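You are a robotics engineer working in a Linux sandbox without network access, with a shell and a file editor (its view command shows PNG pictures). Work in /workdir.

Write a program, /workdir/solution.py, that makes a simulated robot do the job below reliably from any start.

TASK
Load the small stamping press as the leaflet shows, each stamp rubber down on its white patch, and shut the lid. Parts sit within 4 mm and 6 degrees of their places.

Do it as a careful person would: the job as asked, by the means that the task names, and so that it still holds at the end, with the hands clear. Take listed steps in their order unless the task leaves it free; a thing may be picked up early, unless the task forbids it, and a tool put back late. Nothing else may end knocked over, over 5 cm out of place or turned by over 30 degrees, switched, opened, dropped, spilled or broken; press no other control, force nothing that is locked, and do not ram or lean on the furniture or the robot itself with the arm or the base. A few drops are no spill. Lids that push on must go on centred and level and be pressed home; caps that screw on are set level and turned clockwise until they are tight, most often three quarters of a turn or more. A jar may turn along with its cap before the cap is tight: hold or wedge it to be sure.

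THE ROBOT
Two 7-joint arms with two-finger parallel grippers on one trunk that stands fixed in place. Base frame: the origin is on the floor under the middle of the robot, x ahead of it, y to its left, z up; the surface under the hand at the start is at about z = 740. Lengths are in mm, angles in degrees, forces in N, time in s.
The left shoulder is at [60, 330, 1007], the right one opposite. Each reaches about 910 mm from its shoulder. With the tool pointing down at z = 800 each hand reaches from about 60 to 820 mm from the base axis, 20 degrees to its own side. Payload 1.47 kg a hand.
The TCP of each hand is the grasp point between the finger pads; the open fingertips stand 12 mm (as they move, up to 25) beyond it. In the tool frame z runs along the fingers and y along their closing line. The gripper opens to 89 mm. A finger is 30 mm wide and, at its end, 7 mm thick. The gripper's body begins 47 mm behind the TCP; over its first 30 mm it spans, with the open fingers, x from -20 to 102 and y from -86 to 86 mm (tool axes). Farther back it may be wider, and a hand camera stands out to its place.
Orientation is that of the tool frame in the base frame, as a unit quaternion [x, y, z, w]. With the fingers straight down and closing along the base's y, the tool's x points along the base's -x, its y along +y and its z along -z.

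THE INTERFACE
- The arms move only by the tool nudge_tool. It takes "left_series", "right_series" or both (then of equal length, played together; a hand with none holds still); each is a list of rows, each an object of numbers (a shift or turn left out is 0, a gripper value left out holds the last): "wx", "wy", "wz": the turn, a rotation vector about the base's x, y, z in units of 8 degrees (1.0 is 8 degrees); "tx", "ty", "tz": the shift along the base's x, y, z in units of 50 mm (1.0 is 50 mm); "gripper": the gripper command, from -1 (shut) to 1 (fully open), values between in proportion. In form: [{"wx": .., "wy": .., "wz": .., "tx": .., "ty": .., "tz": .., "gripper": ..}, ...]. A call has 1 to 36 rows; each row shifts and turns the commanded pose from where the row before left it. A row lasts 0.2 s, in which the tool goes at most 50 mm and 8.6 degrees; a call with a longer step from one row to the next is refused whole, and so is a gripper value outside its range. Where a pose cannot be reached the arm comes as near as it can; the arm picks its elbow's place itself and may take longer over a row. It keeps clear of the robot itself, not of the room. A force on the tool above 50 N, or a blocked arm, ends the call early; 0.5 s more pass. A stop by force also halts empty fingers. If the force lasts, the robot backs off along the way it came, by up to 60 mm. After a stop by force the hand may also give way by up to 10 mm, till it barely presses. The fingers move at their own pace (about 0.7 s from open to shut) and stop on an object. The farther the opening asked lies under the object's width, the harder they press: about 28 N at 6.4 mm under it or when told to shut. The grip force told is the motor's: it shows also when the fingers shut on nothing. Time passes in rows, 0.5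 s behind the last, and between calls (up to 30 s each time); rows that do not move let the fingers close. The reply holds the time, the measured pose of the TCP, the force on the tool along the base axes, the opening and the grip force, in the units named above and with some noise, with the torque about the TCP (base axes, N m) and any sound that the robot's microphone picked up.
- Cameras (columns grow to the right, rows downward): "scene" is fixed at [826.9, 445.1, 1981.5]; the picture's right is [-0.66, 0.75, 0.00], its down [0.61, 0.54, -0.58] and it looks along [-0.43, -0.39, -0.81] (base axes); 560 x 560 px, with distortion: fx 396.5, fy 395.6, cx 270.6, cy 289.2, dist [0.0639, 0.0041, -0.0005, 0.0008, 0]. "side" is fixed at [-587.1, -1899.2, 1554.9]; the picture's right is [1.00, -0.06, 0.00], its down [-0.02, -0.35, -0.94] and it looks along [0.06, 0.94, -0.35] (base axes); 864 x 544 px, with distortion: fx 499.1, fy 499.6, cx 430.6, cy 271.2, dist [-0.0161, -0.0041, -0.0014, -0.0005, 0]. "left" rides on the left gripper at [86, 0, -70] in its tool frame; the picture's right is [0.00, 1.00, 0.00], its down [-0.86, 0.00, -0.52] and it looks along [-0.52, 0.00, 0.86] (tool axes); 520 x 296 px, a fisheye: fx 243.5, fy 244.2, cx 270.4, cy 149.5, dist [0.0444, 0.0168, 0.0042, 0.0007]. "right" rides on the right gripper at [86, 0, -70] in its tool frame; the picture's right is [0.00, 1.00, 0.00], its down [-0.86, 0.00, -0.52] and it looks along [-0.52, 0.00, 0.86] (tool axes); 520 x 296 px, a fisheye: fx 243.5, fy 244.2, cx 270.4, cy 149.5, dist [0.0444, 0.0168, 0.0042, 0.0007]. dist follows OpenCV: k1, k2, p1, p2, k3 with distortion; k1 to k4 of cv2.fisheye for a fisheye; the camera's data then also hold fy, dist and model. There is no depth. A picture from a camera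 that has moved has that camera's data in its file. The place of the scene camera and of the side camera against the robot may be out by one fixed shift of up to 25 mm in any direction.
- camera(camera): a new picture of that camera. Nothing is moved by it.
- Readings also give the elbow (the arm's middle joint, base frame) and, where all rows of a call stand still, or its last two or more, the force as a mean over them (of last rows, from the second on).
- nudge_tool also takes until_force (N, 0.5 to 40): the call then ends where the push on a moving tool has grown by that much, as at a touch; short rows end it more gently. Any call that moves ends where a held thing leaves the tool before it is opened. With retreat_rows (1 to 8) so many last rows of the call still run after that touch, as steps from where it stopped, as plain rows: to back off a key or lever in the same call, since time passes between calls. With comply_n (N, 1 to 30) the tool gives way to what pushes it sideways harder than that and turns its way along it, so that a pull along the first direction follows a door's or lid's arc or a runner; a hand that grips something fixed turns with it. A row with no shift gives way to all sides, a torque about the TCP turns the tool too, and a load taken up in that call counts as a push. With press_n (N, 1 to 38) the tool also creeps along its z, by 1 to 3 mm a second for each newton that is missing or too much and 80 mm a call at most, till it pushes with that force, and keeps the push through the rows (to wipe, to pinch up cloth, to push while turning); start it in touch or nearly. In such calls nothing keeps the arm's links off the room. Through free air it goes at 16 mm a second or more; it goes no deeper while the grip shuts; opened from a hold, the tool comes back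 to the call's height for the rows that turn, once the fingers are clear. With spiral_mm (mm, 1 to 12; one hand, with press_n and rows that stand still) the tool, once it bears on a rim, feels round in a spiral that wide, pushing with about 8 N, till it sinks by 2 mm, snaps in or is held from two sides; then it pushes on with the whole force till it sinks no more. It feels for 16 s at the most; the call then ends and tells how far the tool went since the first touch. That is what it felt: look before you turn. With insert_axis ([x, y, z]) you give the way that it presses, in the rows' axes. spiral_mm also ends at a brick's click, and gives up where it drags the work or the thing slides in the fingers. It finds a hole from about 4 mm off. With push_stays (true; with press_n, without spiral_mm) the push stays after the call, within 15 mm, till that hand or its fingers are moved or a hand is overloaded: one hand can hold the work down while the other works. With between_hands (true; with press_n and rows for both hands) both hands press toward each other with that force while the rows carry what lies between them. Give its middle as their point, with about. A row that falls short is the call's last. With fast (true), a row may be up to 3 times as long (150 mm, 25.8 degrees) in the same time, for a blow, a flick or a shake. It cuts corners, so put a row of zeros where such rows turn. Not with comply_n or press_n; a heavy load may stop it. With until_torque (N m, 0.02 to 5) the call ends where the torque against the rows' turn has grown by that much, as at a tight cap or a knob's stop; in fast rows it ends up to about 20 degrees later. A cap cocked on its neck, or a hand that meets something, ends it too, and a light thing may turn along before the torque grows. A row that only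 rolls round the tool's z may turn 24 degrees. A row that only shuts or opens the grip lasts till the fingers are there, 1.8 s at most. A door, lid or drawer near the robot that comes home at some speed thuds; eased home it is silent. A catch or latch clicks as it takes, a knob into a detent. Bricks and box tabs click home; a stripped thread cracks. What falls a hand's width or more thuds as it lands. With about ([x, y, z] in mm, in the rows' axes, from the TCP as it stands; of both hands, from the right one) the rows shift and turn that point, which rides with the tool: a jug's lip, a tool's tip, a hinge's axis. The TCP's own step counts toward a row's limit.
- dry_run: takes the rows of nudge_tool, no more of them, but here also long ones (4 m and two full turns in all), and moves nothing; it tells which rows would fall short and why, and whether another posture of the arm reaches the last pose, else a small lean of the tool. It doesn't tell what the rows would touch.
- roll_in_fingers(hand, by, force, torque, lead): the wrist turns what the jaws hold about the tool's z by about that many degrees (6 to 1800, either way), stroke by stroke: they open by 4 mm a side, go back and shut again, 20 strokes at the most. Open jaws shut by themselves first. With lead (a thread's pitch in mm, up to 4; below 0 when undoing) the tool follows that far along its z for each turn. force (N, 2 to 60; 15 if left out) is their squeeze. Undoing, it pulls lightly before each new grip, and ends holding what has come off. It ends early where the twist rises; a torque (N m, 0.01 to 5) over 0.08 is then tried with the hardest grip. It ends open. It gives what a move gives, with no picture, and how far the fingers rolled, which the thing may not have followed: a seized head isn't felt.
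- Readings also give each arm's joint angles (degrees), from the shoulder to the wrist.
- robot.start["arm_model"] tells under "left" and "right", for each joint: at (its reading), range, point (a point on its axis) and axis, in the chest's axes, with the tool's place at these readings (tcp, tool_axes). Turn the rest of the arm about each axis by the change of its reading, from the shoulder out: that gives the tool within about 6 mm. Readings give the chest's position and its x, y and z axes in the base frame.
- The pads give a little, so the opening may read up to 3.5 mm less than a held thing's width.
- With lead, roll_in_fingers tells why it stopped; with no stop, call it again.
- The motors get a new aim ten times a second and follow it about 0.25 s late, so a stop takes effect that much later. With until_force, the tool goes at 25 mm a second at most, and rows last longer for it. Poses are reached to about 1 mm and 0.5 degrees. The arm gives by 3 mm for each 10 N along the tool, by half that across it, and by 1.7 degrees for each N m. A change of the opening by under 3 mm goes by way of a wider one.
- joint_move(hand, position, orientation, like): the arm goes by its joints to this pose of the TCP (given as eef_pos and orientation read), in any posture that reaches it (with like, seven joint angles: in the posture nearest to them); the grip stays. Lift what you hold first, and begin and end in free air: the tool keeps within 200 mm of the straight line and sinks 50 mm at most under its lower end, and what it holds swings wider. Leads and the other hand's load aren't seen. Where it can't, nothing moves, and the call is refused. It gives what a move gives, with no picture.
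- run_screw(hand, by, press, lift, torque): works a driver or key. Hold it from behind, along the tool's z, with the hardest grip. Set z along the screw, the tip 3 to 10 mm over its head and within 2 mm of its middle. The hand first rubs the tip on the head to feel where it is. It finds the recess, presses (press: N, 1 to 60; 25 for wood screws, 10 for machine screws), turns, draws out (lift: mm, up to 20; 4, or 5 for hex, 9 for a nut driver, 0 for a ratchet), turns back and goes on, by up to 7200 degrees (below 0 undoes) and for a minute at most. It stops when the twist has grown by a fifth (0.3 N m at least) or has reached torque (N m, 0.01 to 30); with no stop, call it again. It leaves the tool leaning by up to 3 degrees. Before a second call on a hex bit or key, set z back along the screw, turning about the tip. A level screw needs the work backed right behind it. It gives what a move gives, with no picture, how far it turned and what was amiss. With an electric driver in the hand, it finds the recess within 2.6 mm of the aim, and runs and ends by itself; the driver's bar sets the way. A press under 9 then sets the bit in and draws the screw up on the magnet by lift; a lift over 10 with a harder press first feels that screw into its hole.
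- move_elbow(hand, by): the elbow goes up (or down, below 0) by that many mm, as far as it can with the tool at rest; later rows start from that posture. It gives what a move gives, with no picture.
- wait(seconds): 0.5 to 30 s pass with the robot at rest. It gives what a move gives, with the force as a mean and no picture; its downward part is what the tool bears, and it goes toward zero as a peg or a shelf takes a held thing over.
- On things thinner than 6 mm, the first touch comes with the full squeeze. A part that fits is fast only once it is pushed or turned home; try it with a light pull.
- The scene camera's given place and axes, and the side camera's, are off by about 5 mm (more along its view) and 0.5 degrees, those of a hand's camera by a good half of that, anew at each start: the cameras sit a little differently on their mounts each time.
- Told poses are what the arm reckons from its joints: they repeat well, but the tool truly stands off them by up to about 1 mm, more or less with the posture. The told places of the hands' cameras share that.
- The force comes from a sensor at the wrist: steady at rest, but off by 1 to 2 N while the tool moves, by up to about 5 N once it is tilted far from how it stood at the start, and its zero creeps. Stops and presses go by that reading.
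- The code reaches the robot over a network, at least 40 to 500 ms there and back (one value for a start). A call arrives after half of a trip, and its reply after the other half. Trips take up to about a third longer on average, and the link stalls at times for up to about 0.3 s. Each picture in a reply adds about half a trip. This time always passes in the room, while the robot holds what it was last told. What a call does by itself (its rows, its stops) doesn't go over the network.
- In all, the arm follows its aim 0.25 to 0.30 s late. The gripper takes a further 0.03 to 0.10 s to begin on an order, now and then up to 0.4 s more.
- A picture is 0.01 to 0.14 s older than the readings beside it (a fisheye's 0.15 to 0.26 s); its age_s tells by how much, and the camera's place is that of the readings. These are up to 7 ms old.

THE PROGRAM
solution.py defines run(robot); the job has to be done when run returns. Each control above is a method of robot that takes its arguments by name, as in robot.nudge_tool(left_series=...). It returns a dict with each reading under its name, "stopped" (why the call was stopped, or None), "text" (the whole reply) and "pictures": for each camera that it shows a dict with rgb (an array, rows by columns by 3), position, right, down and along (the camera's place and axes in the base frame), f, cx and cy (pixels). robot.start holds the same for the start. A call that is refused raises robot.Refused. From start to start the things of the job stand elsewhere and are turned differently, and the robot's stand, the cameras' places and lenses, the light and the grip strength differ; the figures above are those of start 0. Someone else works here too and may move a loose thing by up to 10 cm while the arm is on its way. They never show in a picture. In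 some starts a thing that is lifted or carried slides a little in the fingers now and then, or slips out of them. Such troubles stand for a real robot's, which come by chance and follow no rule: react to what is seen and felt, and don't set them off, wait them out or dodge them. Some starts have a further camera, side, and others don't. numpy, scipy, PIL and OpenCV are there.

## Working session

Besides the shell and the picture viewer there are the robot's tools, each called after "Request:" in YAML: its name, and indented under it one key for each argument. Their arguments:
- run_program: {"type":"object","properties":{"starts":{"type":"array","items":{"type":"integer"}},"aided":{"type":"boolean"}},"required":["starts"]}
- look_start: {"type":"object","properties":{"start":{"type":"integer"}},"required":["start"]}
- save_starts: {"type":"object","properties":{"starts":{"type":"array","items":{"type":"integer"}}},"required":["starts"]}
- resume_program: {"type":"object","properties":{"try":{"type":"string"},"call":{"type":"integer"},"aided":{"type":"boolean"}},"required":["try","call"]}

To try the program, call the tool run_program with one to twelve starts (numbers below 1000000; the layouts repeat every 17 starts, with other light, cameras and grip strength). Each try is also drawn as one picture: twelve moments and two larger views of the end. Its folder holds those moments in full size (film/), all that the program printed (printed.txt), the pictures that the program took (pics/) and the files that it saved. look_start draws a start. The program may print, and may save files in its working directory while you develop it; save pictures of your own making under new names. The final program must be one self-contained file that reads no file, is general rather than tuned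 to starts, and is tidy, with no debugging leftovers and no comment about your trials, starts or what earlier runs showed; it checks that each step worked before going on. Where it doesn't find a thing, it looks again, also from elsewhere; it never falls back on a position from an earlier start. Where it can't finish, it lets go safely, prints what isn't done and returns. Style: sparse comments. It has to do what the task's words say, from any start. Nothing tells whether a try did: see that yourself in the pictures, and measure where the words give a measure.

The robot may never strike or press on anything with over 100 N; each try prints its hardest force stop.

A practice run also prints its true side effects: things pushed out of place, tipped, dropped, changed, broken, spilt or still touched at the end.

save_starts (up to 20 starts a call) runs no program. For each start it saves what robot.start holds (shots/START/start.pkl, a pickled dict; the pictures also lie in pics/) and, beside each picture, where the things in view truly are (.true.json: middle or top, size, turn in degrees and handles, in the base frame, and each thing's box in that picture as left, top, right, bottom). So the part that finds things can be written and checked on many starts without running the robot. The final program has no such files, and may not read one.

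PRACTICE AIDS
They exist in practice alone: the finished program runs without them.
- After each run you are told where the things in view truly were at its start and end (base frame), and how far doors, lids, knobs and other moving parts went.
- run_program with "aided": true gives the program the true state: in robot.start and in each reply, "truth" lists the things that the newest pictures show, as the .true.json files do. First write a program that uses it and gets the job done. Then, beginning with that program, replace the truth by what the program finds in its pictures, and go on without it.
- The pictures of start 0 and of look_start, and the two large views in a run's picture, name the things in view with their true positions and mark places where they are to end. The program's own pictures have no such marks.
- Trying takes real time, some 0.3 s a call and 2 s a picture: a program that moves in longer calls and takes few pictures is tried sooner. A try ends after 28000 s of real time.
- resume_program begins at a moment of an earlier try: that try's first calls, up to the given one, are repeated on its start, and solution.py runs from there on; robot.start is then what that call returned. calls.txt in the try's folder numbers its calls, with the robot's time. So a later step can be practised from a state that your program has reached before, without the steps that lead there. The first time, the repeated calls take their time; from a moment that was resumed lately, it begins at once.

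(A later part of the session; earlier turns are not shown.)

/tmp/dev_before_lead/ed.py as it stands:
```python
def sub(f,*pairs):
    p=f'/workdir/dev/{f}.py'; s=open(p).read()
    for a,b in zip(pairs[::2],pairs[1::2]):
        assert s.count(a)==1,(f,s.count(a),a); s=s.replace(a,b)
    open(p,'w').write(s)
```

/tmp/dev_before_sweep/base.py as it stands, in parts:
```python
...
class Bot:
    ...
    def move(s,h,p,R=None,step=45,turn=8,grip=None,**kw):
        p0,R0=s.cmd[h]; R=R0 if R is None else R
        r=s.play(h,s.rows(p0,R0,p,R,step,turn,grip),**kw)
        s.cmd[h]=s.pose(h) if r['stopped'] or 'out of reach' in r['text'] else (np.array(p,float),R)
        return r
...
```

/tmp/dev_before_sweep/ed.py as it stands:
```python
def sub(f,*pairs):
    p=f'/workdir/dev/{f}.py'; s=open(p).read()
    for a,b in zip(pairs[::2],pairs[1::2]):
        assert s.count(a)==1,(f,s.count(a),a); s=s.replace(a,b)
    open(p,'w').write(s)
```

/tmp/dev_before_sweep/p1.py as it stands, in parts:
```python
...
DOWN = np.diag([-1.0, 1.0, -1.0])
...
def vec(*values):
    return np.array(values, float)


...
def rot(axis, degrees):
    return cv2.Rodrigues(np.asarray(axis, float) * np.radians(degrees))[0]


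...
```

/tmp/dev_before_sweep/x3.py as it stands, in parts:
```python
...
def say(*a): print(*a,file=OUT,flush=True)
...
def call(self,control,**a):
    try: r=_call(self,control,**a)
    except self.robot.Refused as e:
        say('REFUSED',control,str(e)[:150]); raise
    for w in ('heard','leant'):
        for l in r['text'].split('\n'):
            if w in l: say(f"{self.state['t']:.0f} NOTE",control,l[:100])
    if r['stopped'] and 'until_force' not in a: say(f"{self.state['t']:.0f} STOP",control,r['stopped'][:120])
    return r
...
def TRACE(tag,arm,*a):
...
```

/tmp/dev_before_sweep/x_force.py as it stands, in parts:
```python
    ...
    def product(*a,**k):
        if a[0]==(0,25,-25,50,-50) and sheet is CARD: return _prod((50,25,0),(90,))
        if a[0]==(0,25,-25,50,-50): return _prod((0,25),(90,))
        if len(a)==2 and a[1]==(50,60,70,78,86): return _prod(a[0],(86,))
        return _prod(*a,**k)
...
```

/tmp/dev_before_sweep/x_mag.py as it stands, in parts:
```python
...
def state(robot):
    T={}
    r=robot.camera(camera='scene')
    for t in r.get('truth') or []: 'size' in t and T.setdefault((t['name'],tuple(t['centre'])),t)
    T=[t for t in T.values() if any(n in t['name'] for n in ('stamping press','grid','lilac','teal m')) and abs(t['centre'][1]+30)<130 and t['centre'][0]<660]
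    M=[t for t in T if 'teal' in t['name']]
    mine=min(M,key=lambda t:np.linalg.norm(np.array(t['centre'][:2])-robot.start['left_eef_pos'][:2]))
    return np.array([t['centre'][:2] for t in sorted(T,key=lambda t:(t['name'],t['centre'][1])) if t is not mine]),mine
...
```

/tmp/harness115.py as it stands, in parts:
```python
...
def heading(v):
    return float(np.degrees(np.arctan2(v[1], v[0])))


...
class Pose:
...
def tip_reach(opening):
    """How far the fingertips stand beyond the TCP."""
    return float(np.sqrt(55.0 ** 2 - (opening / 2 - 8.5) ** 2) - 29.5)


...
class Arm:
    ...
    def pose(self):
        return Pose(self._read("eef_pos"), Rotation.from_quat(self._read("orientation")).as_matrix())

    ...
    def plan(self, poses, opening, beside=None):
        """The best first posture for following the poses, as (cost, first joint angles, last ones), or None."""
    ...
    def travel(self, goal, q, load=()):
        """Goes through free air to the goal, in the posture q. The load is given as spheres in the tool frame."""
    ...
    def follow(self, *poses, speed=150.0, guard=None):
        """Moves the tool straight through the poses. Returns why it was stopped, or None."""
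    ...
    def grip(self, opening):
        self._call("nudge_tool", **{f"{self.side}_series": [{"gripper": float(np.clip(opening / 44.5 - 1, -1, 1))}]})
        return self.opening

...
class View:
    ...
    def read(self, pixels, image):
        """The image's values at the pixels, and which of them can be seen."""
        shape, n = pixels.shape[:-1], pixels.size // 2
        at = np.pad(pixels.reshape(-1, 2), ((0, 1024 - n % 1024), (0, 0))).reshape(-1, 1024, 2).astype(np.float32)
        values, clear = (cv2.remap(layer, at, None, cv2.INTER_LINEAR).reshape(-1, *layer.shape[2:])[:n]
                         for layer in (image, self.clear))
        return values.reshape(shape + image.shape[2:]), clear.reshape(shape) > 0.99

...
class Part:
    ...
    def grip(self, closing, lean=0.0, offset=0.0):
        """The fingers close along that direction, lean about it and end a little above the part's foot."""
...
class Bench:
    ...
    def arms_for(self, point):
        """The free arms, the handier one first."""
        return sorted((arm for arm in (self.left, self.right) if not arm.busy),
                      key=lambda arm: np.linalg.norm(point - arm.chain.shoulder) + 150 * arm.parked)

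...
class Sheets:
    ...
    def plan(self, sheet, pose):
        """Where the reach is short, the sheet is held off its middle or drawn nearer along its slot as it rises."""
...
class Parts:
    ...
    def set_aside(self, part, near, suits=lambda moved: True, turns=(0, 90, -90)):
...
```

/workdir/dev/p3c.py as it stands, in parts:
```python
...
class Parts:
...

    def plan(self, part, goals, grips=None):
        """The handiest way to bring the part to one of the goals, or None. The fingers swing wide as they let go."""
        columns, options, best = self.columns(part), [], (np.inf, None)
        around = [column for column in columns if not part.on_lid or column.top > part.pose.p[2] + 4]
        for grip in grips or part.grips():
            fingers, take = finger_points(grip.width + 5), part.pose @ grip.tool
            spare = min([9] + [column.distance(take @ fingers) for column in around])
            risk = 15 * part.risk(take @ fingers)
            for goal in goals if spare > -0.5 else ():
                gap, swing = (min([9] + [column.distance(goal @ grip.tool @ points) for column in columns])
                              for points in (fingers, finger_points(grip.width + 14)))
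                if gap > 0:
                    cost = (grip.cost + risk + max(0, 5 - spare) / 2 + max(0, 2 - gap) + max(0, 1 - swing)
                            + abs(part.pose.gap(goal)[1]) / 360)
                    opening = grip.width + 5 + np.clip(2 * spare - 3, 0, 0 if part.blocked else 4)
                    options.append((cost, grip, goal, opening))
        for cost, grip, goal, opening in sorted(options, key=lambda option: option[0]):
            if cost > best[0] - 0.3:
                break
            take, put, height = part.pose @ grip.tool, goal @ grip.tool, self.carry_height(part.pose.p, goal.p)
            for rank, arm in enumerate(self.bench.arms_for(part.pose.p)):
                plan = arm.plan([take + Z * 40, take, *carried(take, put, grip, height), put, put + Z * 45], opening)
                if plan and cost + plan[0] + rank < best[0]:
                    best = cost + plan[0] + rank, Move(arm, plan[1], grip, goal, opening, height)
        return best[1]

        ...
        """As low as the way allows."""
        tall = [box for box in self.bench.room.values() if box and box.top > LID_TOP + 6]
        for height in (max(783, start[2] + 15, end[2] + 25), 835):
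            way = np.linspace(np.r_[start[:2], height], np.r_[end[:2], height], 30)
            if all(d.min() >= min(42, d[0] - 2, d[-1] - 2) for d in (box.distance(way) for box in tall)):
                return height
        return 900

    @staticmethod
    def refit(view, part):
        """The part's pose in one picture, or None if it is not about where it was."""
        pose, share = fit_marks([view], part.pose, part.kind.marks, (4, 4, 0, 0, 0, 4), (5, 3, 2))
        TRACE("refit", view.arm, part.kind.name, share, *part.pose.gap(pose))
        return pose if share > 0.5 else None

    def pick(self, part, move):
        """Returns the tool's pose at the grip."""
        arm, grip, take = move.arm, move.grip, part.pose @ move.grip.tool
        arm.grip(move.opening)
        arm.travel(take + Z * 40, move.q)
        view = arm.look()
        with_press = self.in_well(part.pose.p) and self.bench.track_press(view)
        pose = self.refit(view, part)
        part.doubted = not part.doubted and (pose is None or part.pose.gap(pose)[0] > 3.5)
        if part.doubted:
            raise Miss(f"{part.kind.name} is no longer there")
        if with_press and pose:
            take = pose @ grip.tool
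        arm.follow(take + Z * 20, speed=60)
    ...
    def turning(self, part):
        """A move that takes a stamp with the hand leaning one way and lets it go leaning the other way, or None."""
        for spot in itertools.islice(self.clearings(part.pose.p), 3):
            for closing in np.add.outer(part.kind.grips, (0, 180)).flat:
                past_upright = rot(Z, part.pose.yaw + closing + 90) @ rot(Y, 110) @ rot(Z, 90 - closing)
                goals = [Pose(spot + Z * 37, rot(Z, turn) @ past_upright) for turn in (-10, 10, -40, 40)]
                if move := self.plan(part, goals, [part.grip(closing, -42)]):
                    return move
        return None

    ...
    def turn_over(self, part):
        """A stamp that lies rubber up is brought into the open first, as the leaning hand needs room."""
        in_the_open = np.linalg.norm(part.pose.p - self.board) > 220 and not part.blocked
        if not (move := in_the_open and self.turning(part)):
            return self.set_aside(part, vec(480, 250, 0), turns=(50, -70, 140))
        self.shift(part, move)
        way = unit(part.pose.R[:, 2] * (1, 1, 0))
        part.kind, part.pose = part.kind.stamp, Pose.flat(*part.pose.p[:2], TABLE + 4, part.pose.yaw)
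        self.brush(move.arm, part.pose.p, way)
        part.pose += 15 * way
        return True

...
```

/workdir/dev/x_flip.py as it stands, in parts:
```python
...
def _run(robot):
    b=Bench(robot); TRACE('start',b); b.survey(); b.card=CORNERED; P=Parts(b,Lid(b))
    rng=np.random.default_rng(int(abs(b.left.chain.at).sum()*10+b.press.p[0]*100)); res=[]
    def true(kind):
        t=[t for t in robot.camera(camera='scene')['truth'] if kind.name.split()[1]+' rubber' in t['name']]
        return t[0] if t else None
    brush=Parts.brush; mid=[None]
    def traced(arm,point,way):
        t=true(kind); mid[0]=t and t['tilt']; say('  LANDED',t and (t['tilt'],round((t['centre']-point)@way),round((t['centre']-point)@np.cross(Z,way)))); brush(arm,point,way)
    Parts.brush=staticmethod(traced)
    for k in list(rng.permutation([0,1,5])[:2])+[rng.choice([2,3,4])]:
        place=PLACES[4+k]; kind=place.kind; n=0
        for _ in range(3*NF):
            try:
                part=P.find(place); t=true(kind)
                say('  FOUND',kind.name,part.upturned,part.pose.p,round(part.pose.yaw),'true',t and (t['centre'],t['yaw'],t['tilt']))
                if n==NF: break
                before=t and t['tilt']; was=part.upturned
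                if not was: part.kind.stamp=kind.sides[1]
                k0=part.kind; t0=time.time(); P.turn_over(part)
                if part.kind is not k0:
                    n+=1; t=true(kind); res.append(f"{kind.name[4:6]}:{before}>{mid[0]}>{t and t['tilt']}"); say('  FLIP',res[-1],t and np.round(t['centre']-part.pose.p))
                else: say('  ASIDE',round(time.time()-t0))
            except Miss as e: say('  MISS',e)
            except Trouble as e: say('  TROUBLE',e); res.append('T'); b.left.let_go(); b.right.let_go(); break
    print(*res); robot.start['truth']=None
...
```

```bash
cd /workdir && python3 - <<'EOF'
exec(open('dev/ed.py').read())
sub('p3c', 'def plan(self, part, goals, grips=None):', 'def plan(self, part, goals, grips=None, arms=None):',
 'enumerate(self.bench.arms_for(part.pose.p)):\n                plan = arm.plan([take + Z * 40', 'enumerate(arms or self.bench.arms_for(part.pose.p)):\n                plan = arm.plan([take + Z * 40',
 '''        """A move that takes a stamp with the hand leaning one way and lets it go leaning the other way, or None."""
''', '''        """A move that takes a stamp with the hand leaning one way and lets it go leaning the other way, or None.
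        The elbow swings wide for it, so it is left to the arm that has no wall beside it."""
''',
 '[part.grip(closing, -42)]):', '[part.grip(closing, -42)], [self.bench.right]):',
 '''    @staticmethod
    def brush(arm, point, way):
        """Passes the upright fingertips over the point, which lays down a stamp that has come to stand on its edge."""
        closing = arm.aim.R[:, 1]
        start = Pose(point - 33 * way + Z * (tip_reach(10) + 10), rot(Z, heading(closing) - 90) @ DOWN)
        if arm.plan([start + Z * 60, start, start + 50 * way], 10):
            arm.grip(10)
            arm.follow(start + Z * 60)
            if not arm.follow(start, speed=25, guard=3):
                arm.follow(start + 50 * way, speed=25, guard=3)
            TRACE("brush", arm, arm.pose.p - start.p)
            arm.follow(arm.aim + Z * 60)
''', '''    def brush(self, point, way):
        """Passes the fingertips over the point, which lays down a stamp that has come to stand on its edge."""
        for arm, turn in itertools.product(self.bench.arms_for(point), (90, -90)):
            start = Pose(point - 26 * way + Z * (tip_reach(0) + 10), rot(Z, heading(way) + turn) @ DOWN)
            if plan := arm.plan([start + Z * 50, start, start + 45 * way], 0):
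                arm.grip(0)
                arm.travel(start + Z * 50, plan[1])
                if not arm.follow(start, speed=25, guard=3):
                    arm.follow(start + 45 * way, speed=25, guard=3)
                TRACE("brush", arm, arm.pose.p - start.p)
                arm.follow(arm.aim + Z * 50)
                return
''',
 'self.brush(move.arm, part.pose.p, way)', 'self.brush(part.pose.p, way)',
 'return self.set_aside(part, vec(480, 250, 0), turns=(50, -70, 140))', 'return self.set_aside(part, vec(450, 50, 0), turns=(50, -70, 140))')
s=open('dev/x_flip.py').read()
s=s.replace("def traced(arm,point,way):","def traced(self,point,way):").replace("brush(arm,point,way)","brush(self,point,way)").replace("staticmethod(traced)","traced")
open('dev/x_flip.py','w').write(s)
sub('x3', '''if w in l: say(f"{self.state['t']:.0f} NOTE",control,l[:100])''', '''if w in l: say(f"{self.state['t']:.0f} NOTE",control,l[:100]); w=='leant' and EV.append('LEANT')''')
EOF
sh mk.sh dev/x3.py dev/x_flip.py
```

```text
(no output)
```

Request:
run_program:
  starts: [574,575,576,577,578,579,580,581,582]
  aided: true

```text
start 574: the program ran to its end; ended at 773 s after 456 calls; force stops 0; side effects: none; picture: runs/117_start574/film.png
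truly, at the start (base frame, mm): small stamping press middle [589.0, -37.0, 749.0], turned 122.0 degrees; daisy rubber stamp middle [695.0, 362.0, 752.0], turned 90.0 degrees; butterfly rubber stamp middle [695.0, 298.0, 752.0], turned 90.0 degrees; star rubber stamp middle [697.0, 234.0, 752.0], turned 90.0 degrees; leaf rubber stamp middle [628.0, 370.0, 752.0], turned 90.0 degrees; heart rubber stamp middle [628.0, 322.0, 752.0], turned 90.0 degrees; greeting rubber stamp middle [628.0, 248.0, 752.0], turned 90.0 degrees; teal magnet middle [706.0, 423.0, 746.0], turned -171.0 degrees; teal magnet middle [385.0, 241.0, 744.0], turned -19.0 degrees; teal magnet middle [475.0, 304.0, 744.0], turned -86.0 degrees; teal magnet middle [606.0, 445.0, 744.0], turned 50.0 degrees; lilac card panel middle [646.0, -294.0, 803.0], turned -102.0 degrees; magnetic grid sheet middle [637.0, -333.0, 820.0], turned -102.0 degrees; thick foam pad middle [628.0, -372.0, 820.0], turned 78.0 degrees; small press lid middle [488.0, 124.0, 760.0], turned to 178.0 degrees (shut 0.0, open 178.0); stamp board middle [610.0, 300.0, 744.0], turned -90.0 degrees
truly, at the end (base frame, mm): small stamping press middle [589.0, -37.0, 749.0], turned 122.0 degrees; daisy rubber stamp middle [695.0, 362.0, 752.0], turned 90.0 degrees; butterfly rubber stamp middle [323.0, 266.0, 744.0], turned 98.0 degrees; star rubber stamp middle [697.0, 234.0, 752.0], turned 90.0 degrees; leaf rubber stamp middle [324.0, 321.0, 744.0], turned 155.0 degrees; heart rubber stamp middle [274.0, 178.0, 744.0], turned 145.0 degrees; greeting rubber stamp middle [628.0, 248.0, 752.0], turned 90.0 degrees; teal magnet middle [706.0, 423.0, 746.0], turned -171.0 degrees; teal magnet middle [385.0, 241.0, 744.0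], turned -19.0 degrees; teal magnet middle [475.0, 304.0, 744.0], turned -86.0 degrees; teal magnet middle [606.0, 445.0, 744.0], turned 50.0 degrees; lilac card panel middle [646.0, -294.0, 803.0], turned -102.0 degrees; magnetic grid sheet middle [637.0, -333.0, 820.0], turned -102.0 degrees; thick foam pad middle [628.0, -372.0, 820.0], turned 78.0 degrees; stamp board middle [610.0, 300.0, 744.0], turned -90.0 degrees; small press lid middle [488.0, 124.0, 760.0], turned to 178.0 degrees (shut 0.0, open 178.0)
truly, parts that move: small press lid turns from 0 (shut) to 178 (open) degrees: 178 at the start, 178 to 178 on the way, 178 at the end
he:0>180>180 he:180>0>0 bu:180>180>180 bu:180>0>0 le:180>0>0 le:0>180>180
 193lost

start 575: the program ran to its end; ended at 1534 s after 988 calls; force stops 0; side effects: none; picture: runs/117_start575/film.png
truly, at the start (base frame, mm): small stamping press middle [517.0, -57.0, 749.0], turned 106.0 degrees; daisy rubber stamp middle [695.0, 362.0, 752.0], turned 90.0 degrees; butterfly rubber stamp middle [695.0, 298.0, 752.0], turned 90.0 degrees; star rubber stamp middle [696.0, 234.0, 752.0], turned 90.0 degrees; leaf rubber stamp middle [628.0, 370.0, 752.0], turned 90.0 degrees; heart rubber stamp middle [627.0, 322.0, 752.0], turned 90.0 degrees; greeting rubber stamp middle [628.0, 248.0, 752.0], turned 90.0 degrees; teal magnet middle [432.0, 222.0, 744.0], turned 162.0 degrees; teal magnet middle [757.0, 316.0, 744.0], turned -126.0 degrees; teal magnet middle [552.0, 287.0, 752.0], turned -168.0 degrees; teal magnet middle [489.0, 284.0, 752.0], turned 50.0 degrees; lilac card panel middle [579.0, -277.0, 803.0], turned -90.0 degrees; magnetic grid sheet middle [578.0, -317.0, 820.0],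 turned -90.0 degrees; thick foam pad middle [578.0, -357.0, 820.0], turned 90.0 degrees; sheet holder middle [578.0, -317.0, 756.0], turned -90.0 degrees; small press lid middle [464.0, 125.0, 760.0], turned to 178.0 degrees (shut 0.0, open 178.0)
truly, at the end (base frame, mm): small stamping press middle [517.0, -57.0, 749.0], turned 106.0 degrees; daisy rubber stamp middle [272.0, 288.0, 744.0], turned -36.0 degrees; butterfly rubber stamp middle [367.0, 279.0, 744.0], turned -160.0 degrees; star rubber stamp middle [321.0, 253.0, 744.0], turned 27.0 degrees; leaf rubber stamp middle [628.0, 370.0, 752.0], turned 90.0 degrees; heart rubber stamp middle [627.0, 322.0, 752.0], turned 90.0 degrees; greeting rubber stamp middle [628.0, 248.0, 752.0], turned 90.0 degrees; teal magnet middle [432.0, 222.0, 744.0], turned 162.0 degrees; teal magnet middle [757.0, 316.0, 744.0], turned -126.0 degrees; teal magnet middle [552.0, 287.0, 752.0], turned -168.0 degrees; teal magnet middle [489.0, 284.0, 752.0], turned 50.0 degrees; lilac card panel middle [579.0, -277.0, 803.0], turned -90.0 degrees; magnetic grid sheet middle [578.0, -317.0, 820.0], turned -90.0 degrees; thick foam pad middle [578.0, -357.0, 820.0], turned 90.0 degrees; small press lid middle [464.0, 125.0, 760.0], turned to 178.0 degrees (shut 0.0, open 178.0); stamp board middle [610.0, 300.0, 744.0], turned -90.0 degrees
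truly, parts that move: small press lid turns from 0 (shut) to 178 (open) degrees: 178 at the start, 178 to 178 on the way, 178 at the end
st:180>180>180 T bu:180>180>180 bu:180>0>0 T

start 576: the program ran to its end; ended at 1276 s after 649 calls; force stops 0; side effects: none; picture: runs/117_start576/film.png
truly, at the start (base frame, mm): small stamping press middle [562.0, -157.0, 749.0], turned 82.0 degrees; daisy rubber stamp middle [695.0, 262.0, 752.0], turned 90.0 degrees; butterfly rubber stamp middle [695.0, 198.0, 752.0], turned 90.0 degrees; star rubber stamp middle [696.0, 134.0, 752.0], turned 90.0 degrees; leaf rubber stamp middle [628.0, 270.0, 752.0], turned 90.0 degrees; heart rubber stamp middle [627.0, 222.0, 752.0], turned 90.0 degrees; greeting rubber stamp middle [628.0, 148.0, 752.0], turned 90.0 degrees; teal magnet middle [801.0, 213.0, 744.0], turned -4.0 degrees; teal magnet middle [538.0, 250.0, 752.0], turned -36.0 degrees; teal magnet middle [698.0, 320.0, 749.0], turned -60.0 degrees; teal magnet middle [467.0, 241.0, 746.0], turned -100.0 degrees; lilac card panel middle [596.0, -393.0, 803.0], turned -81.0 degrees; magnetic grid sheet middle [602.0, -433.0, 820.0], turned -81.0 degrees; thick foam pad middle [608.0, -472.0, 820.0], turned 99.0 degrees; small press lid middle [589.0, 31.0, 760.0], turned to 178.0 degrees (shut 0.0, open 178.0); stamp board middle [610.0, 200.0, 744.0], turned -90.0 degrees
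truly, at the end (base frame, mm): small stamping press middle [529.0, -310.0, 749.0], turned 120.0 degrees; daisy rubber stamp middle [695.0, 262.0, 752.0], turned 90.0 degrees; butterfly rubber stamp middle [695.0, 198.0, 752.0], turned 90.0 degrees; star rubber stamp middle [366.0, 95.0, 744.0], turned -17.0 degrees; leaf rubber stamp middle [628.0, 270.0, 752.0], turned 90.0 degrees; heart rubber stamp middle [327.0, 92.0, 744.0], turned 39.0 degrees; greeting rubber stamp middle [402.0, 227.0, 744.0], turned 141.0 degrees; teal magnet middle [801.0, 213.0, 744.0], turned -4.0 degrees; teal magnet middle [538.0, 250.0, 752.0], turned -36.0 degrees; teal magnet middle [467.0, 241.0, 746.0], turned -100.0 degrees; lilac card panel middle [605.0, -418.0, 803.0], turned -70.0 degrees; magnetic grid sheet middle [618.0, -456.0, 820.0], turned -70.0 degrees; thick foam pad middle [632.0, -492.0, 820.0], turned -70.0 degrees; stamp board middle [610.0, 200.0, 744.0], turned -90.0 degrees; teal napkin middle [617.0, 462.0, 762.0], its own corners [[526.0, 526.0, 783.0], [540.0, 397.0, 744.0], [699.0, 404.0, 744.0], [674.0, 523.0, 744.0]], 29% lying open; small press lid middle [434.0, -146.0, 760.0], turned to 178.0 degrees (shut 0.0, open 178.0)
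truly, parts that move: small press lid turns from 0 (shut) to 178 (open) degrees: 178 at the start, 169.2 to 178 on the way, 178 at the end; brown carton back bottom flap turns from 90 (shut) to 0 (open) degrees: 0 at the start, 0 to 0 on the way, 0 at the end; brown carton back wall turns from 90 (shut) to 0 (open) degrees: 178 at the start, 178 to 178 on the way, 178 at the end
st:180>0>0 st:0>180>180 he:180>180>180 he:180>180>180 gr:180>0>0 gr:0>180>180
 202lost

start 577: the program ran to its end; ended at 1029 s after 436 calls; force stops 0; side effects: none; picture: runs/117_start577/film.png
truly, at the start (base frame, mm): small stamping press middle [448.0, -65.0, 749.0], turned 74.0 degrees; daisy rubber stamp middle [695.0, 312.0, 752.0], turned 90.0 degrees; butterfly rubber stamp middle [695.0, 248.0, 752.0], turned 90.0 degrees; star rubber stamp middle [696.0, 184.0, 752.0], turned 90.0 degrees; leaf rubber stamp middle [628.0, 320.0, 752.0], turned 90.0 degrees; heart rubber stamp middle [627.0, 272.0, 752.0], turned 90.0 degrees; greeting rubber stamp middle [628.0, 198.0, 752.0], turned 90.0 degrees; teal magnet middle [594.0, 246.0, 752.0], turned -94.0 degrees; teal magnet middle [645.0, -36.0, 744.0], turned -112.0 degrees; teal magnet middle [539.0, 395.0, 744.0], turned -12.0 degrees; teal magnet middle [637.0, 137.0, 749.0], turned -156.0 degrees; lilac card panel middle [620.0, -346.0, 803.0], turned -95.0 degrees; magnetic grid sheet middle [617.0, -386.0, 820.0], turned -95.0 degrees; thick foam pad middle [613.0, -426.0, 820.0], turned 85.0 degrees; small press lid middle [499.0, 117.0, 760.0], turned to 178.0 degrees (shut 0.0, open 178.0); sheet holder middle [617.0, -386.0, 756.0], turned -95.0 degrees
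truly, at the end (base frame, mm): small stamping press middle [448.0, -65.0, 749.0], turned 74.0 degrees; daisy rubber stamp middle [695.0, 312.0, 752.0], turned 90.0 degrees; butterfly rubber stamp middle [277.0, 237.0, 744.0], turned 44.0 degrees; star rubber stamp middle [696.0, 184.0, 752.0], turned 90.0 degrees; leaf rubber stamp middle [319.0, 282.0, 744.0], turned 153.0 degrees; heart rubber stamp middle [292.0, 195.0, 749.0], turned 134.0 degrees; greeting rubber stamp middle [628.0, 198.0, 752.0], turned 90.0 degrees; teal magnet middle [594.0, 246.0, 752.0], turned -94.0 degrees; teal magnet middle [645.0, -36.0, 744.0], turned -112.0 degrees; teal magnet middle [539.0, 395.0, 744.0], turned -12.0 degrees; teal magnet middle [637.0, 136.0, 749.0], turned -157.0 degrees; lilac card panel middle [620.0, -346.0, 803.0], turned -95.0 degrees; magnetic grid sheet middle [617.0, -386.0, 820.0], turned -95.0 degrees; thick foam pad middle [613.0, -426.0, 820.0], turned 85.0 degrees; small press lid middle [499.0, 117.0, 760.0], turned to 178.0 degrees (shut 0.0, open 178.0); stamp board middle [610.0, 250.0, 744.0], turned -90.0 degrees
truly, parts that move: small press lid turns from 0 (shut) to 178 (open) degrees: 178 at the start, 178 to 178 on the way, 178 at the end
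he:180>90>90 T bu:180>180>180 bu:180>0>0 le:None>0>0 le:0>180>180

start 578: the program ran to its end; ended at 1156 s after 732 calls; force stops 0; side effects: none; picture: runs/117_start578/film.png
truly, at the start (base frame, mm): small stamping press middle [484.0, 15.0, 749.0], turned 122.0 degrees; daisy rubber stamp middle [695.0, 362.0, 752.0], turned 90.0 degrees; butterfly rubber stamp middle [695.0, 298.0, 752.0], turned 90.0 degrees; star rubber stamp middle [696.0, 234.0, 752.0], turned 90.0 degrees; leaf rubber stamp middle [628.0, 370.0, 752.0], turned 90.0 degrees; heart rubber stamp middle [627.0, 322.0, 752.0], turned 90.0 degrees; greeting rubber stamp middle [628.0, 248.0, 752.0], turned 90.0 degrees; teal magnet middle [599.0, 461.0, 744.0], turned -16.0 degrees; teal magnet middle [710.0, 146.0, 744.0], turned -157.0 degrees; teal magnet middle [531.0, 410.0, 751.0], turned 55.0 degrees; teal magnet middle [775.0, 287.0, 744.0], turned -21.0 degrees; lilac card panel middle [619.0, -277.0, 803.0], turned -98.0 degrees; magnetic grid sheet middle [613.0, -316.0, 820.0], turned -98.0 degrees; thick foam pad middle [608.0, -356.0, 820.0], turned 82.0 degrees; small press lid middle [384.0, 176.0, 760.0], turned to 178.0 degrees (shut 0.0, open 178.0); sheet holder middle [613.0, -316.0, 756.0], turned -98.0 degrees
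truly, at the end (base frame, mm): small stamping press middle [484.0, 15.0, 749.0], turned 122.0 degrees; daisy rubber stamp middle [695.0, 362.0, 752.0], turned 90.0 degrees; butterfly rubber stamp middle [386.0, 355.0, 744.0], turned 28.0 degrees; star rubber stamp middle [315.0, 362.0, 744.0], turned -12.0 degrees; leaf rubber stamp middle [628.0, 370.0, 752.0], turned 90.0 degrees; heart rubber stamp middle [627.0, 322.0, 752.0], turned 90.0 degrees; greeting rubber stamp middle [645.0, 70.0, 744.0], turned 28.0 degrees; teal magnet middle [599.0, 461.0, 744.0], turned -16.0 degrees; teal magnet middle [710.0, 146.0, 744.0], turned -157.0 degrees; teal magnet middle [531.0, 410.0, 751.0], turned 55.0 degrees; teal magnet middle [775.0, 287.0, 744.0], turned -21.0 degrees; lilac card panel middle [619.0, -277.0, 803.0], turned -98.0 degrees; magnetic grid sheet middle [613.0, -316.0, 820.0], turned -98.0 degrees; thick foam pad middle [608.0, -356.0, 820.0], turned 82.0 degrees; press leaflet middle [853.0, 5.0, 873.0], turned -91.0 degrees; stamp board middle [610.0, 300.0, 744.0], turned -90.0 degrees
truly, parts that move: small press lid turns from 0 (shut) to 178 (open) degrees: 178 at the start, 178 to 178 on the way, 178 at the end
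st:180>90>0 T
 878lost

start 579: the program ran to its end; ended at 1663 s after 732 calls; force stops 0; side effects: none; picture: runs/117_start579/film.png
truly, at the start (base frame, mm): small stamping press middle [651.0, 10.0, 749.0], turned 151.0 degrees; daisy rubber stamp middle [745.0, 362.0, 752.0], turned 90.0 degrees; butterfly rubber stamp middle [745.0, 298.0, 752.0], turned 90.0 degrees; star rubber stamp middle [746.0, 234.0, 752.0], turned 90.0 degrees; leaf rubber stamp middle [678.0, 370.0, 752.0], turned 90.0 degrees; heart rubber stamp middle [677.0, 322.0, 752.0], turned 90.0 degrees; greeting rubber stamp middle [678.0, 248.0, 752.0], turned 90.0 degrees; teal magnet middle [695.0, 438.0, 744.0], turned -176.0 degrees; teal magnet middle [804.0, 289.0, 744.0], turned 93.0 degrees; teal magnet middle [511.0, 318.0, 744.0], turned 170.0 degrees; teal magnet middle [562.0, 440.0, 744.0], turned -29.0 degrees; lilac card panel middle [636.0, -300.0, 803.0], turned -86.0 degrees; magnetic grid sheet middle [639.0, -340.0, 820.0], turned -86.0 degrees; thick foam pad middle [642.0, -380.0, 820.0], turned 94.0 degrees; small press lid middle [486.0, 103.0, 760.0], turned to 178.0 degrees (shut 0.0, open 178.0); sheet holder middle [639.0, -340.0, 756.0], turned -86.0 degrees
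truly, at the end (base frame, mm): small stamping press middle [651.0, 10.0, 749.0], turned 151.0 degrees; daisy rubber stamp middle [745.0, 362.0, 752.0], turned 90.0 degrees; butterfly rubber stamp middle [745.0, 298.0, 752.0], turned 90.0 degrees; star rubber stamp middle [281.0, 127.0, 744.0], turned -172.0 degrees; leaf rubber stamp middle [343.0, 263.0, 744.0], turned 162.0 degrees; heart rubber stamp middle [264.0, 272.0, 751.0], turned 29.0 degrees; greeting rubber stamp middle [678.0, 248.0, 752.0], turned 90.0 degrees; teal magnet middle [695.0, 438.0, 744.0], turned -176.0 degrees; teal magnet middle [804.0, 289.0, 744.0], turned 93.0 degrees; teal magnet middle [511.0, 318.0, 744.0], turned 170.0 degrees; teal magnet middle [562.0, 440.0, 744.0], turned -29.0 degrees; lilac card panel middle [636.0, -300.0, 803.0], turned -86.0 degrees; magnetic grid sheet middle [639.0, -340.0, 820.0], turned -86.0 degrees; thick foam pad middle [642.0, -380.0, 820.0], turned 94.0 degrees; small press lid middle [486.0, 103.0, 760.0], turned to 178.0 degrees (shut 0.0, open 178.0); stamp board middle [660.0, 300.0, 744.0], turned -90.0 degrees
truly, parts that move: small press lid turns from 0 (shut) to 178 (open) degrees: 178 at the start, 44.3 to 178 on the way, 178 at the end
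st:180>180>180 st:180>180>180 he:180>90>90 T le:180>180>180 le:None>180>180

start 580: the program ran to its end; ended at 815 s after 447 calls; force stops 0; side effects: none; picture: runs/117_start580/film.png
truly, at the start (base frame, mm): small stamping press middle [616.0, -42.0, 749.0], turned 89.0 degrees; daisy rubber stamp middle [695.0, 362.0, 752.0], turned 90.0 degrees; butterfly rubber stamp middle [695.0, 298.0, 752.0], turned 90.0 degrees; star rubber stamp middle [697.0, 234.0, 752.0], turned 90.0 degrees; leaf rubber stamp middle [628.0, 370.0, 752.0], turned 90.0 degrees; heart rubber stamp middle [628.0, 322.0, 752.0], turned 90.0 degrees; greeting rubber stamp middle [628.0, 248.0, 752.0], turned 90.0 degrees; teal magnet middle [712.0, 426.0, 744.0], turned -147.0 degrees; teal magnet middle [765.0, 394.0, 744.0], turned 95.0 degrees; teal magnet middle [779.0, 452.0, 744.0], turned -35.0 degrees; teal magnet middle [459.0, 56.0, 744.0], turned 54.0 degrees; lilac card panel middle [601.0, -279.0, 803.0], turned -108.0 degrees; magnetic grid sheet middle [589.0, -317.0, 820.0], turned -108.0 degrees; thick foam pad middle [577.0, -355.0, 820.0], turned 72.0 degrees; sheet holder middle [589.0, -317.0, 756.0], turned -108.0 degrees; small press lid middle [619.0, 148.0, 760.0], turned to 178.0 degrees (shut 0.0, open 178.0)
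truly, at the end (base frame, mm): small stamping press middle [616.0, -42.0, 749.0], turned 89.0 degrees; daisy rubber stamp middle [695.0, 362.0, 752.0], turned 90.0 degrees; butterfly rubber stamp middle [373.0, 149.0, 744.0], turned 132.0 degrees; star rubber stamp middle [457.0, 300.0, 744.0], turned 103.0 degrees; leaf rubber stamp middle [628.0, 370.0, 752.0], turned 90.0 degrees; heart rubber stamp middle [628.0, 322.0, 752.0], turned 90.0 degrees; greeting rubber stamp middle [309.0, 266.0, 744.0], turned 40.0 degrees; teal magnet middle [779.0, 452.0, 744.0], turned -35.0 degrees; teal magnet middle [410.0, 85.0, 744.0], turned 53.0 degrees; lilac card panel middle [601.0, -279.0, 803.0], turned -108.0 degrees; magnetic grid sheet middle [589.0, -317.0, 820.0], turned -108.0 degrees; thick foam pad middle [577.0, -355.0, 820.0], turned 72.0 degrees; stamp board middle [610.0, 300.0, 744.0], turned -90.0 degrees; small press lid middle [619.0, 148.0, 760.0], turned to 178.0 degrees (shut 0.0, open 178.0); teal napkin middle [617.0, 562.0, 762.0], its own corners [[526.0, 625.0, 783.0], [540.0, 497.0, 744.0], [700.0, 503.0, 744.0], [675.0, 623.0, 744.0]], 29% lying open
truly, parts that move: small press lid turns from 0 (shut) to 178 (open) degrees: 178 at the start, 44.8 to 178 on the way, 178 at the end; brown carton back bottom flap turns from 90 (shut) to 0 (open) degrees: 0 at the start, 0 to 0 on the way, 0 at the end; brown carton left bottom flap turns from 90 (shut) to 0 (open) degrees: 0 at the start, 0 to 0 on the way, 0 at the end
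bu:180>0>0 bu:0>180>180 gr:180>0>0 gr:0>180>180

start 581: the program ran to its end; ended at 1601 s after 877 calls; force stops 0; side effects: none; picture: runs/117_start581/film.png
truly, at the start (base frame, mm): small stamping press middle [501.0, -25.0, 749.0], turned 129.0 degrees; daisy rubber stamp middle [695.0, 362.0, 752.0], turned 90.0 degrees; butterfly rubber stamp middle [695.0, 298.0, 752.0], turned 90.0 degrees; star rubber stamp middle [696.0, 234.0, 752.0], turned 90.0 degrees; leaf rubber stamp middle [628.0, 370.0, 752.0], turned 90.0 degrees; heart rubber stamp middle [627.0, 322.0, 752.0], turned 90.0 degrees; greeting rubber stamp middle [628.0, 248.0, 752.0], turned 90.0 degrees; teal magnet middle [472.0, 434.0, 744.0], turned 150.0 degrees; teal magnet middle [580.0, 421.0, 744.0], turned -23.0 degrees; teal magnet middle [698.0, 107.0, 744.0], turned -117.0 degrees; teal magnet middle [438.0, 375.0, 744.0], turned -105.0 degrees; lilac card panel middle [581.0, -286.0, 803.0], turned -93.0 degrees; magnetic grid sheet middle [579.0, -326.0, 820.0], turned -93.0 degrees; thick foam pad middle [577.0, -366.0, 820.0], turned 87.0 degrees; sheet holder middle [579.0, -326.0, 756.0], turned -93.0 degrees; small press lid middle [382.0, 122.0, 760.0], turned to 178.0 degrees (shut 0.0, open 178.0)
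truly, at the end (base frame, mm): small stamping press middle [501.0, -24.0, 749.0], turned 129.0 degrees; daisy rubber stamp middle [695.0, 362.0, 752.0], turned 90.0 degrees; butterfly rubber stamp middle [695.0, 298.0, 752.0], turned 90.0 degrees; star rubber stamp middle [386.0, 331.0, 744.0], turned 177.0 degrees; leaf rubber stamp middle [628.0, 370.0, 752.0], turned 90.0 degrees; heart rubber stamp middle [354.0, 296.0, 744.0], turned 157.0 degrees; greeting rubber stamp middle [289.0, 286.0, 744.0], turned -168.0 degrees; teal magnet middle [472.0, 434.0, 744.0], turned 150.0 degrees; teal magnet middle [580.0, 421.0, 744.0], turned -23.0 degrees; teal magnet middle [698.0, 107.0, 744.0], turned -117.0 degrees; teal magnet middle [439.0, 375.0, 744.0], turned -104.0 degrees; lilac card panel middle [581.0, -286.0, 803.0], turned -93.0 degrees; magnetic grid sheet middle [579.0, -326.0, 820.0], turned -93.0 degrees; thick foam pad middle [577.0, -366.0, 820.0], turned 87.0 degrees; small press lid middle [383.0, 123.0, 760.0], turned to 178.0 degrees (shut 0.0, open 178.0)
truly, parts that move: small press lid turns from 0 (shut) to 178 (open) degrees: 178 at the start, 45.1 to 178 on the way, 178 at the end; brown carton left bottom flap turns from 90 (shut) to 0 (open) degrees: 0 at the start, 0 to 0 on the way, 0 at the end
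he:180>0>0 st:180>90>90 T gr:180>0>0 T
 307lost

start 582: the program ran to its end; ended at 1261 s after 541 calls; force stops 0; side effects: none; picture: runs/117_start582/film.png
truly, at the start (base frame, mm): small stamping press middle [579.0, -95.0, 749.0], turned 160.0 degrees; daisy rubber stamp middle [745.0, 262.0, 752.0], turned 90.0 degrees; butterfly rubber stamp middle [745.0, 198.0, 752.0], turned 90.0 degrees; star rubber stamp middle [746.0, 134.0, 752.0], turned 90.0 degrees; leaf rubber stamp middle [678.0, 270.0, 752.0], turned 90.0 degrees; heart rubber stamp middle [677.0, 222.0, 752.0], turned 90.0 degrees; greeting rubber stamp middle [678.0, 148.0, 752.0], turned 90.0 degrees; teal magnet middle [490.0, 216.0, 744.0], turned -36.0 degrees; teal magnet middle [818.0, 175.0, 744.0], turned -98.0 degrees; teal magnet middle [596.0, 347.0, 744.0], turned -79.0 degrees; teal magnet middle [520.0, 339.0, 744.0], turned -15.0 degrees; lilac card panel middle [698.0, -392.0, 803.0], turned -96.0 degrees; magnetic grid sheet middle [693.0, -432.0, 820.0], turned -96.0 degrees; thick foam pad middle [689.0, -472.0, 820.0], turned 84.0 degrees; small press lid middle [400.0, -31.0, 760.0], turned to 178.0 degrees (shut 0.0, open 178.0); stamp board middle [660.0, 200.0, 744.0], turned -90.0 degrees
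truly, at the end (base frame, mm): small stamping press middle [579.0, -95.0, 749.0], turned 160.0 degrees; daisy rubber stamp middle [745.0, 262.0, 752.0], turned 90.0 degrees; butterfly rubber stamp middle [383.0, 263.0, 744.0], turned 35.0 degrees; star rubber stamp middle [444.0, 301.0, 754.0], turned -36.0 degrees; leaf rubber stamp middle [308.0, 234.0, 744.0], turned -12.0 degrees; heart rubber stamp middle [677.0, 222.0, 752.0], turned 90.0 degrees; greeting rubber stamp middle [622.0, 166.0, 752.0], turned 100.0 degrees; teal magnet middle [490.0, 216.0, 744.0], turned -36.0 degrees; teal magnet middle [818.0, 175.0, 744.0], turned -98.0 degrees; teal magnet middle [596.0, 347.0, 744.0], turned -79.0 degrees; teal magnet middle [520.0, 339.0, 744.0], turned -15.0 degrees; lilac card panel middle [698.0, -392.0, 803.0], turned -96.0 degrees; magnetic grid sheet middle [693.0, -432.0, 820.0], turned -96.0 degrees; thick foam pad middle [689.0, -472.0, 820.0], turned 84.0 degrees; small press lid middle [400.0, -31.0, 760.0], turned to 178.0 degrees (shut 0.0, open 178.0); stamp board middle [660.0, 200.0, 744.0], turned -90.0 degrees
truly, parts that move: small press lid turns from 0 (shut) to 178 (open) degrees: 178 at the start, 178 to 178 on the way, 178 at the end
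bu:180>180>180 bu:180>0>0 st:180>180>180 T le:180>0>0 le:0>180>180
 633lost
```

```bash
cd /workdir; grep -E "FOUND|LANDED|FLIP|ASIDE|MISS|TROUBLE|brush|NOTE|STOP|REFUSED| put |lost" runs/117_start576/trace.txt | cut -c1-230 | tail -42
```

```text
  FLIP st:180>0>0 [ 0. -1.  0.]
  FOUND the star stamp True [306.4  78.7 742.9] -27 true ([307.0, 77.0, 744.0], -171.0, 0)
321 put [-0.3 -0.4 -4.5] [ 0.2  0.3 -0.2]  r o28.8 |star r hand[12.1 -1.2 23.6] y84 t110
  LANDED (180, 13, 2)
REFUSED joint_move it found no way there; nothing moved
338 brush [-23.6  39.6   0.1]  r o0.0
  FLIP st:0>180>180 [-1. -3.  0.]
  FOUND the star stamp False [366.8  97.4 745.2] -125 true ([366.0, 95.0, 744.0], -17.0, 180)
  FOUND the heart stamp False [627.5 222.2 752.5] -90 true ([627.0, 222.0, 752.0], 90.0, 180)
397 put [-0.1 -0.6 -0.7] [-0.3  0.1  0.3]  l o25.5 |heart  hand[ 0.5 -0.4 20.7] y-1 t171
  ASIDE 19
  FOUND the heart stamp False [400.2 -30.6 745.2] 49 true ([400.0, -31.0, 744.0], -131.0, 180)
447 put [ 0.4 -0.4 -1. ] [-0.5  0.4  0.4]  l o24.9 |heart  hand[ 0.4 -0.3 22.4] y0 t180
  ASIDE 17
  FOUND the heart stamp False [305.3  69.9 744.5] 99 true ([305.0, 70.0, 744.0], -81.0, 180)
508 put [ 11.4 -71.   -2.2] [ 0.2  0.4 -0.3]  r o25.3 |heart  hand[13.   0.6 23. ] y30 t125
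  LANDED (180, 4, -19)
526 brush [-33.9  29.7   0.8]  l o0.0
  FLIP he:180>180>180 [21.  7.  0.]
  FOUND the heart stamp False [326.7 131.1 744.9] 55 true ([326.0, 131.0, 744.0], -125.0, 180)
627 put [10.8  9.4 -1.5] [ 0.2  0.5 -0.3]  r o24.9 |heart  hand[13.7 -0.5 22.8] y-72 t85
  LANDED (180, -18, -3)
643 brush [-43.1 -12.    0.7]  r o0.0
  FLIP he:180>180>180 [31. 12.  0.]
  FOUND the heart stamp False [327.2  92.5 744.8] -141 true ([327.0, 92.0, 744.0], 39.0, 180)
  FOUND the greeting stamp False [628.1 148.3 752.5] -90 true ([628.0, 148.0, 752.0], 90.0, 180)
1035 put [ 0.9  0.3 -0.4] [0.2 0.  0.3]  l o18.0 |small  [  3.5   0.  749. ] y0 t0 |greeti hand[-8.6 -0.1 22.8] y-0 t179 |lilac  hand[-575.5  -27.2  -28.3] y20 t89 |magnet hand[-613.5  -14.3  -45.2] y20 t89 |thick  hand[-649.6   -
  MISS the place for the greeting stamp was not free
  FOUND the greeting stamp False [629.4 149.  752.7] -90 true ([629.0, 149.0, 752.0], 90.0, 180)
1101 put [ 0.7  0.  -0.7] [0.4 0.  0. ]  l o18.0 |greeti hand[ 0.2 -0.3 22.8] y-0 t180
  ASIDE 14
  FOUND the greeting stamp False [436.1  49.8 745.1] -40 true ([436.0, 50.0, 744.0], 140.0, 180)
1181 put [-0.3 -1.8 25.3] [-0.1  0.3 -0.7]  r o18.0 |greeti hand[14.2 -0.2 23.6] y-11 t70
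  LANDED (0, 34, 11)
1200 brush [-38.9  22.    0.4]  l o0.0
  FLIP gr:180>0>0 [-22.  -1.   0.]
  FOUND the greeting stamp True [356.  189.6 744.4] 151 true ([355.0, 190.0, 744.0], 151.0, 0)
1247 put [ 0.1 -0.2 -3.2] [0.  0.4 0.3]  r o18.0 |greeti hand[11.9  0.5 24.1] y-1 t110
  LANDED (180, 28, 0)
1265 brush [ 35.2 -28.    0.1]  l o0.0
  FLIP gr:0>180>180 [10. -8.  0.]
  FOUND the greeting stamp False [401.9 227.6 744. ] -39 true ([402.0, 227.0, 744.0], 141.0, 180)
```

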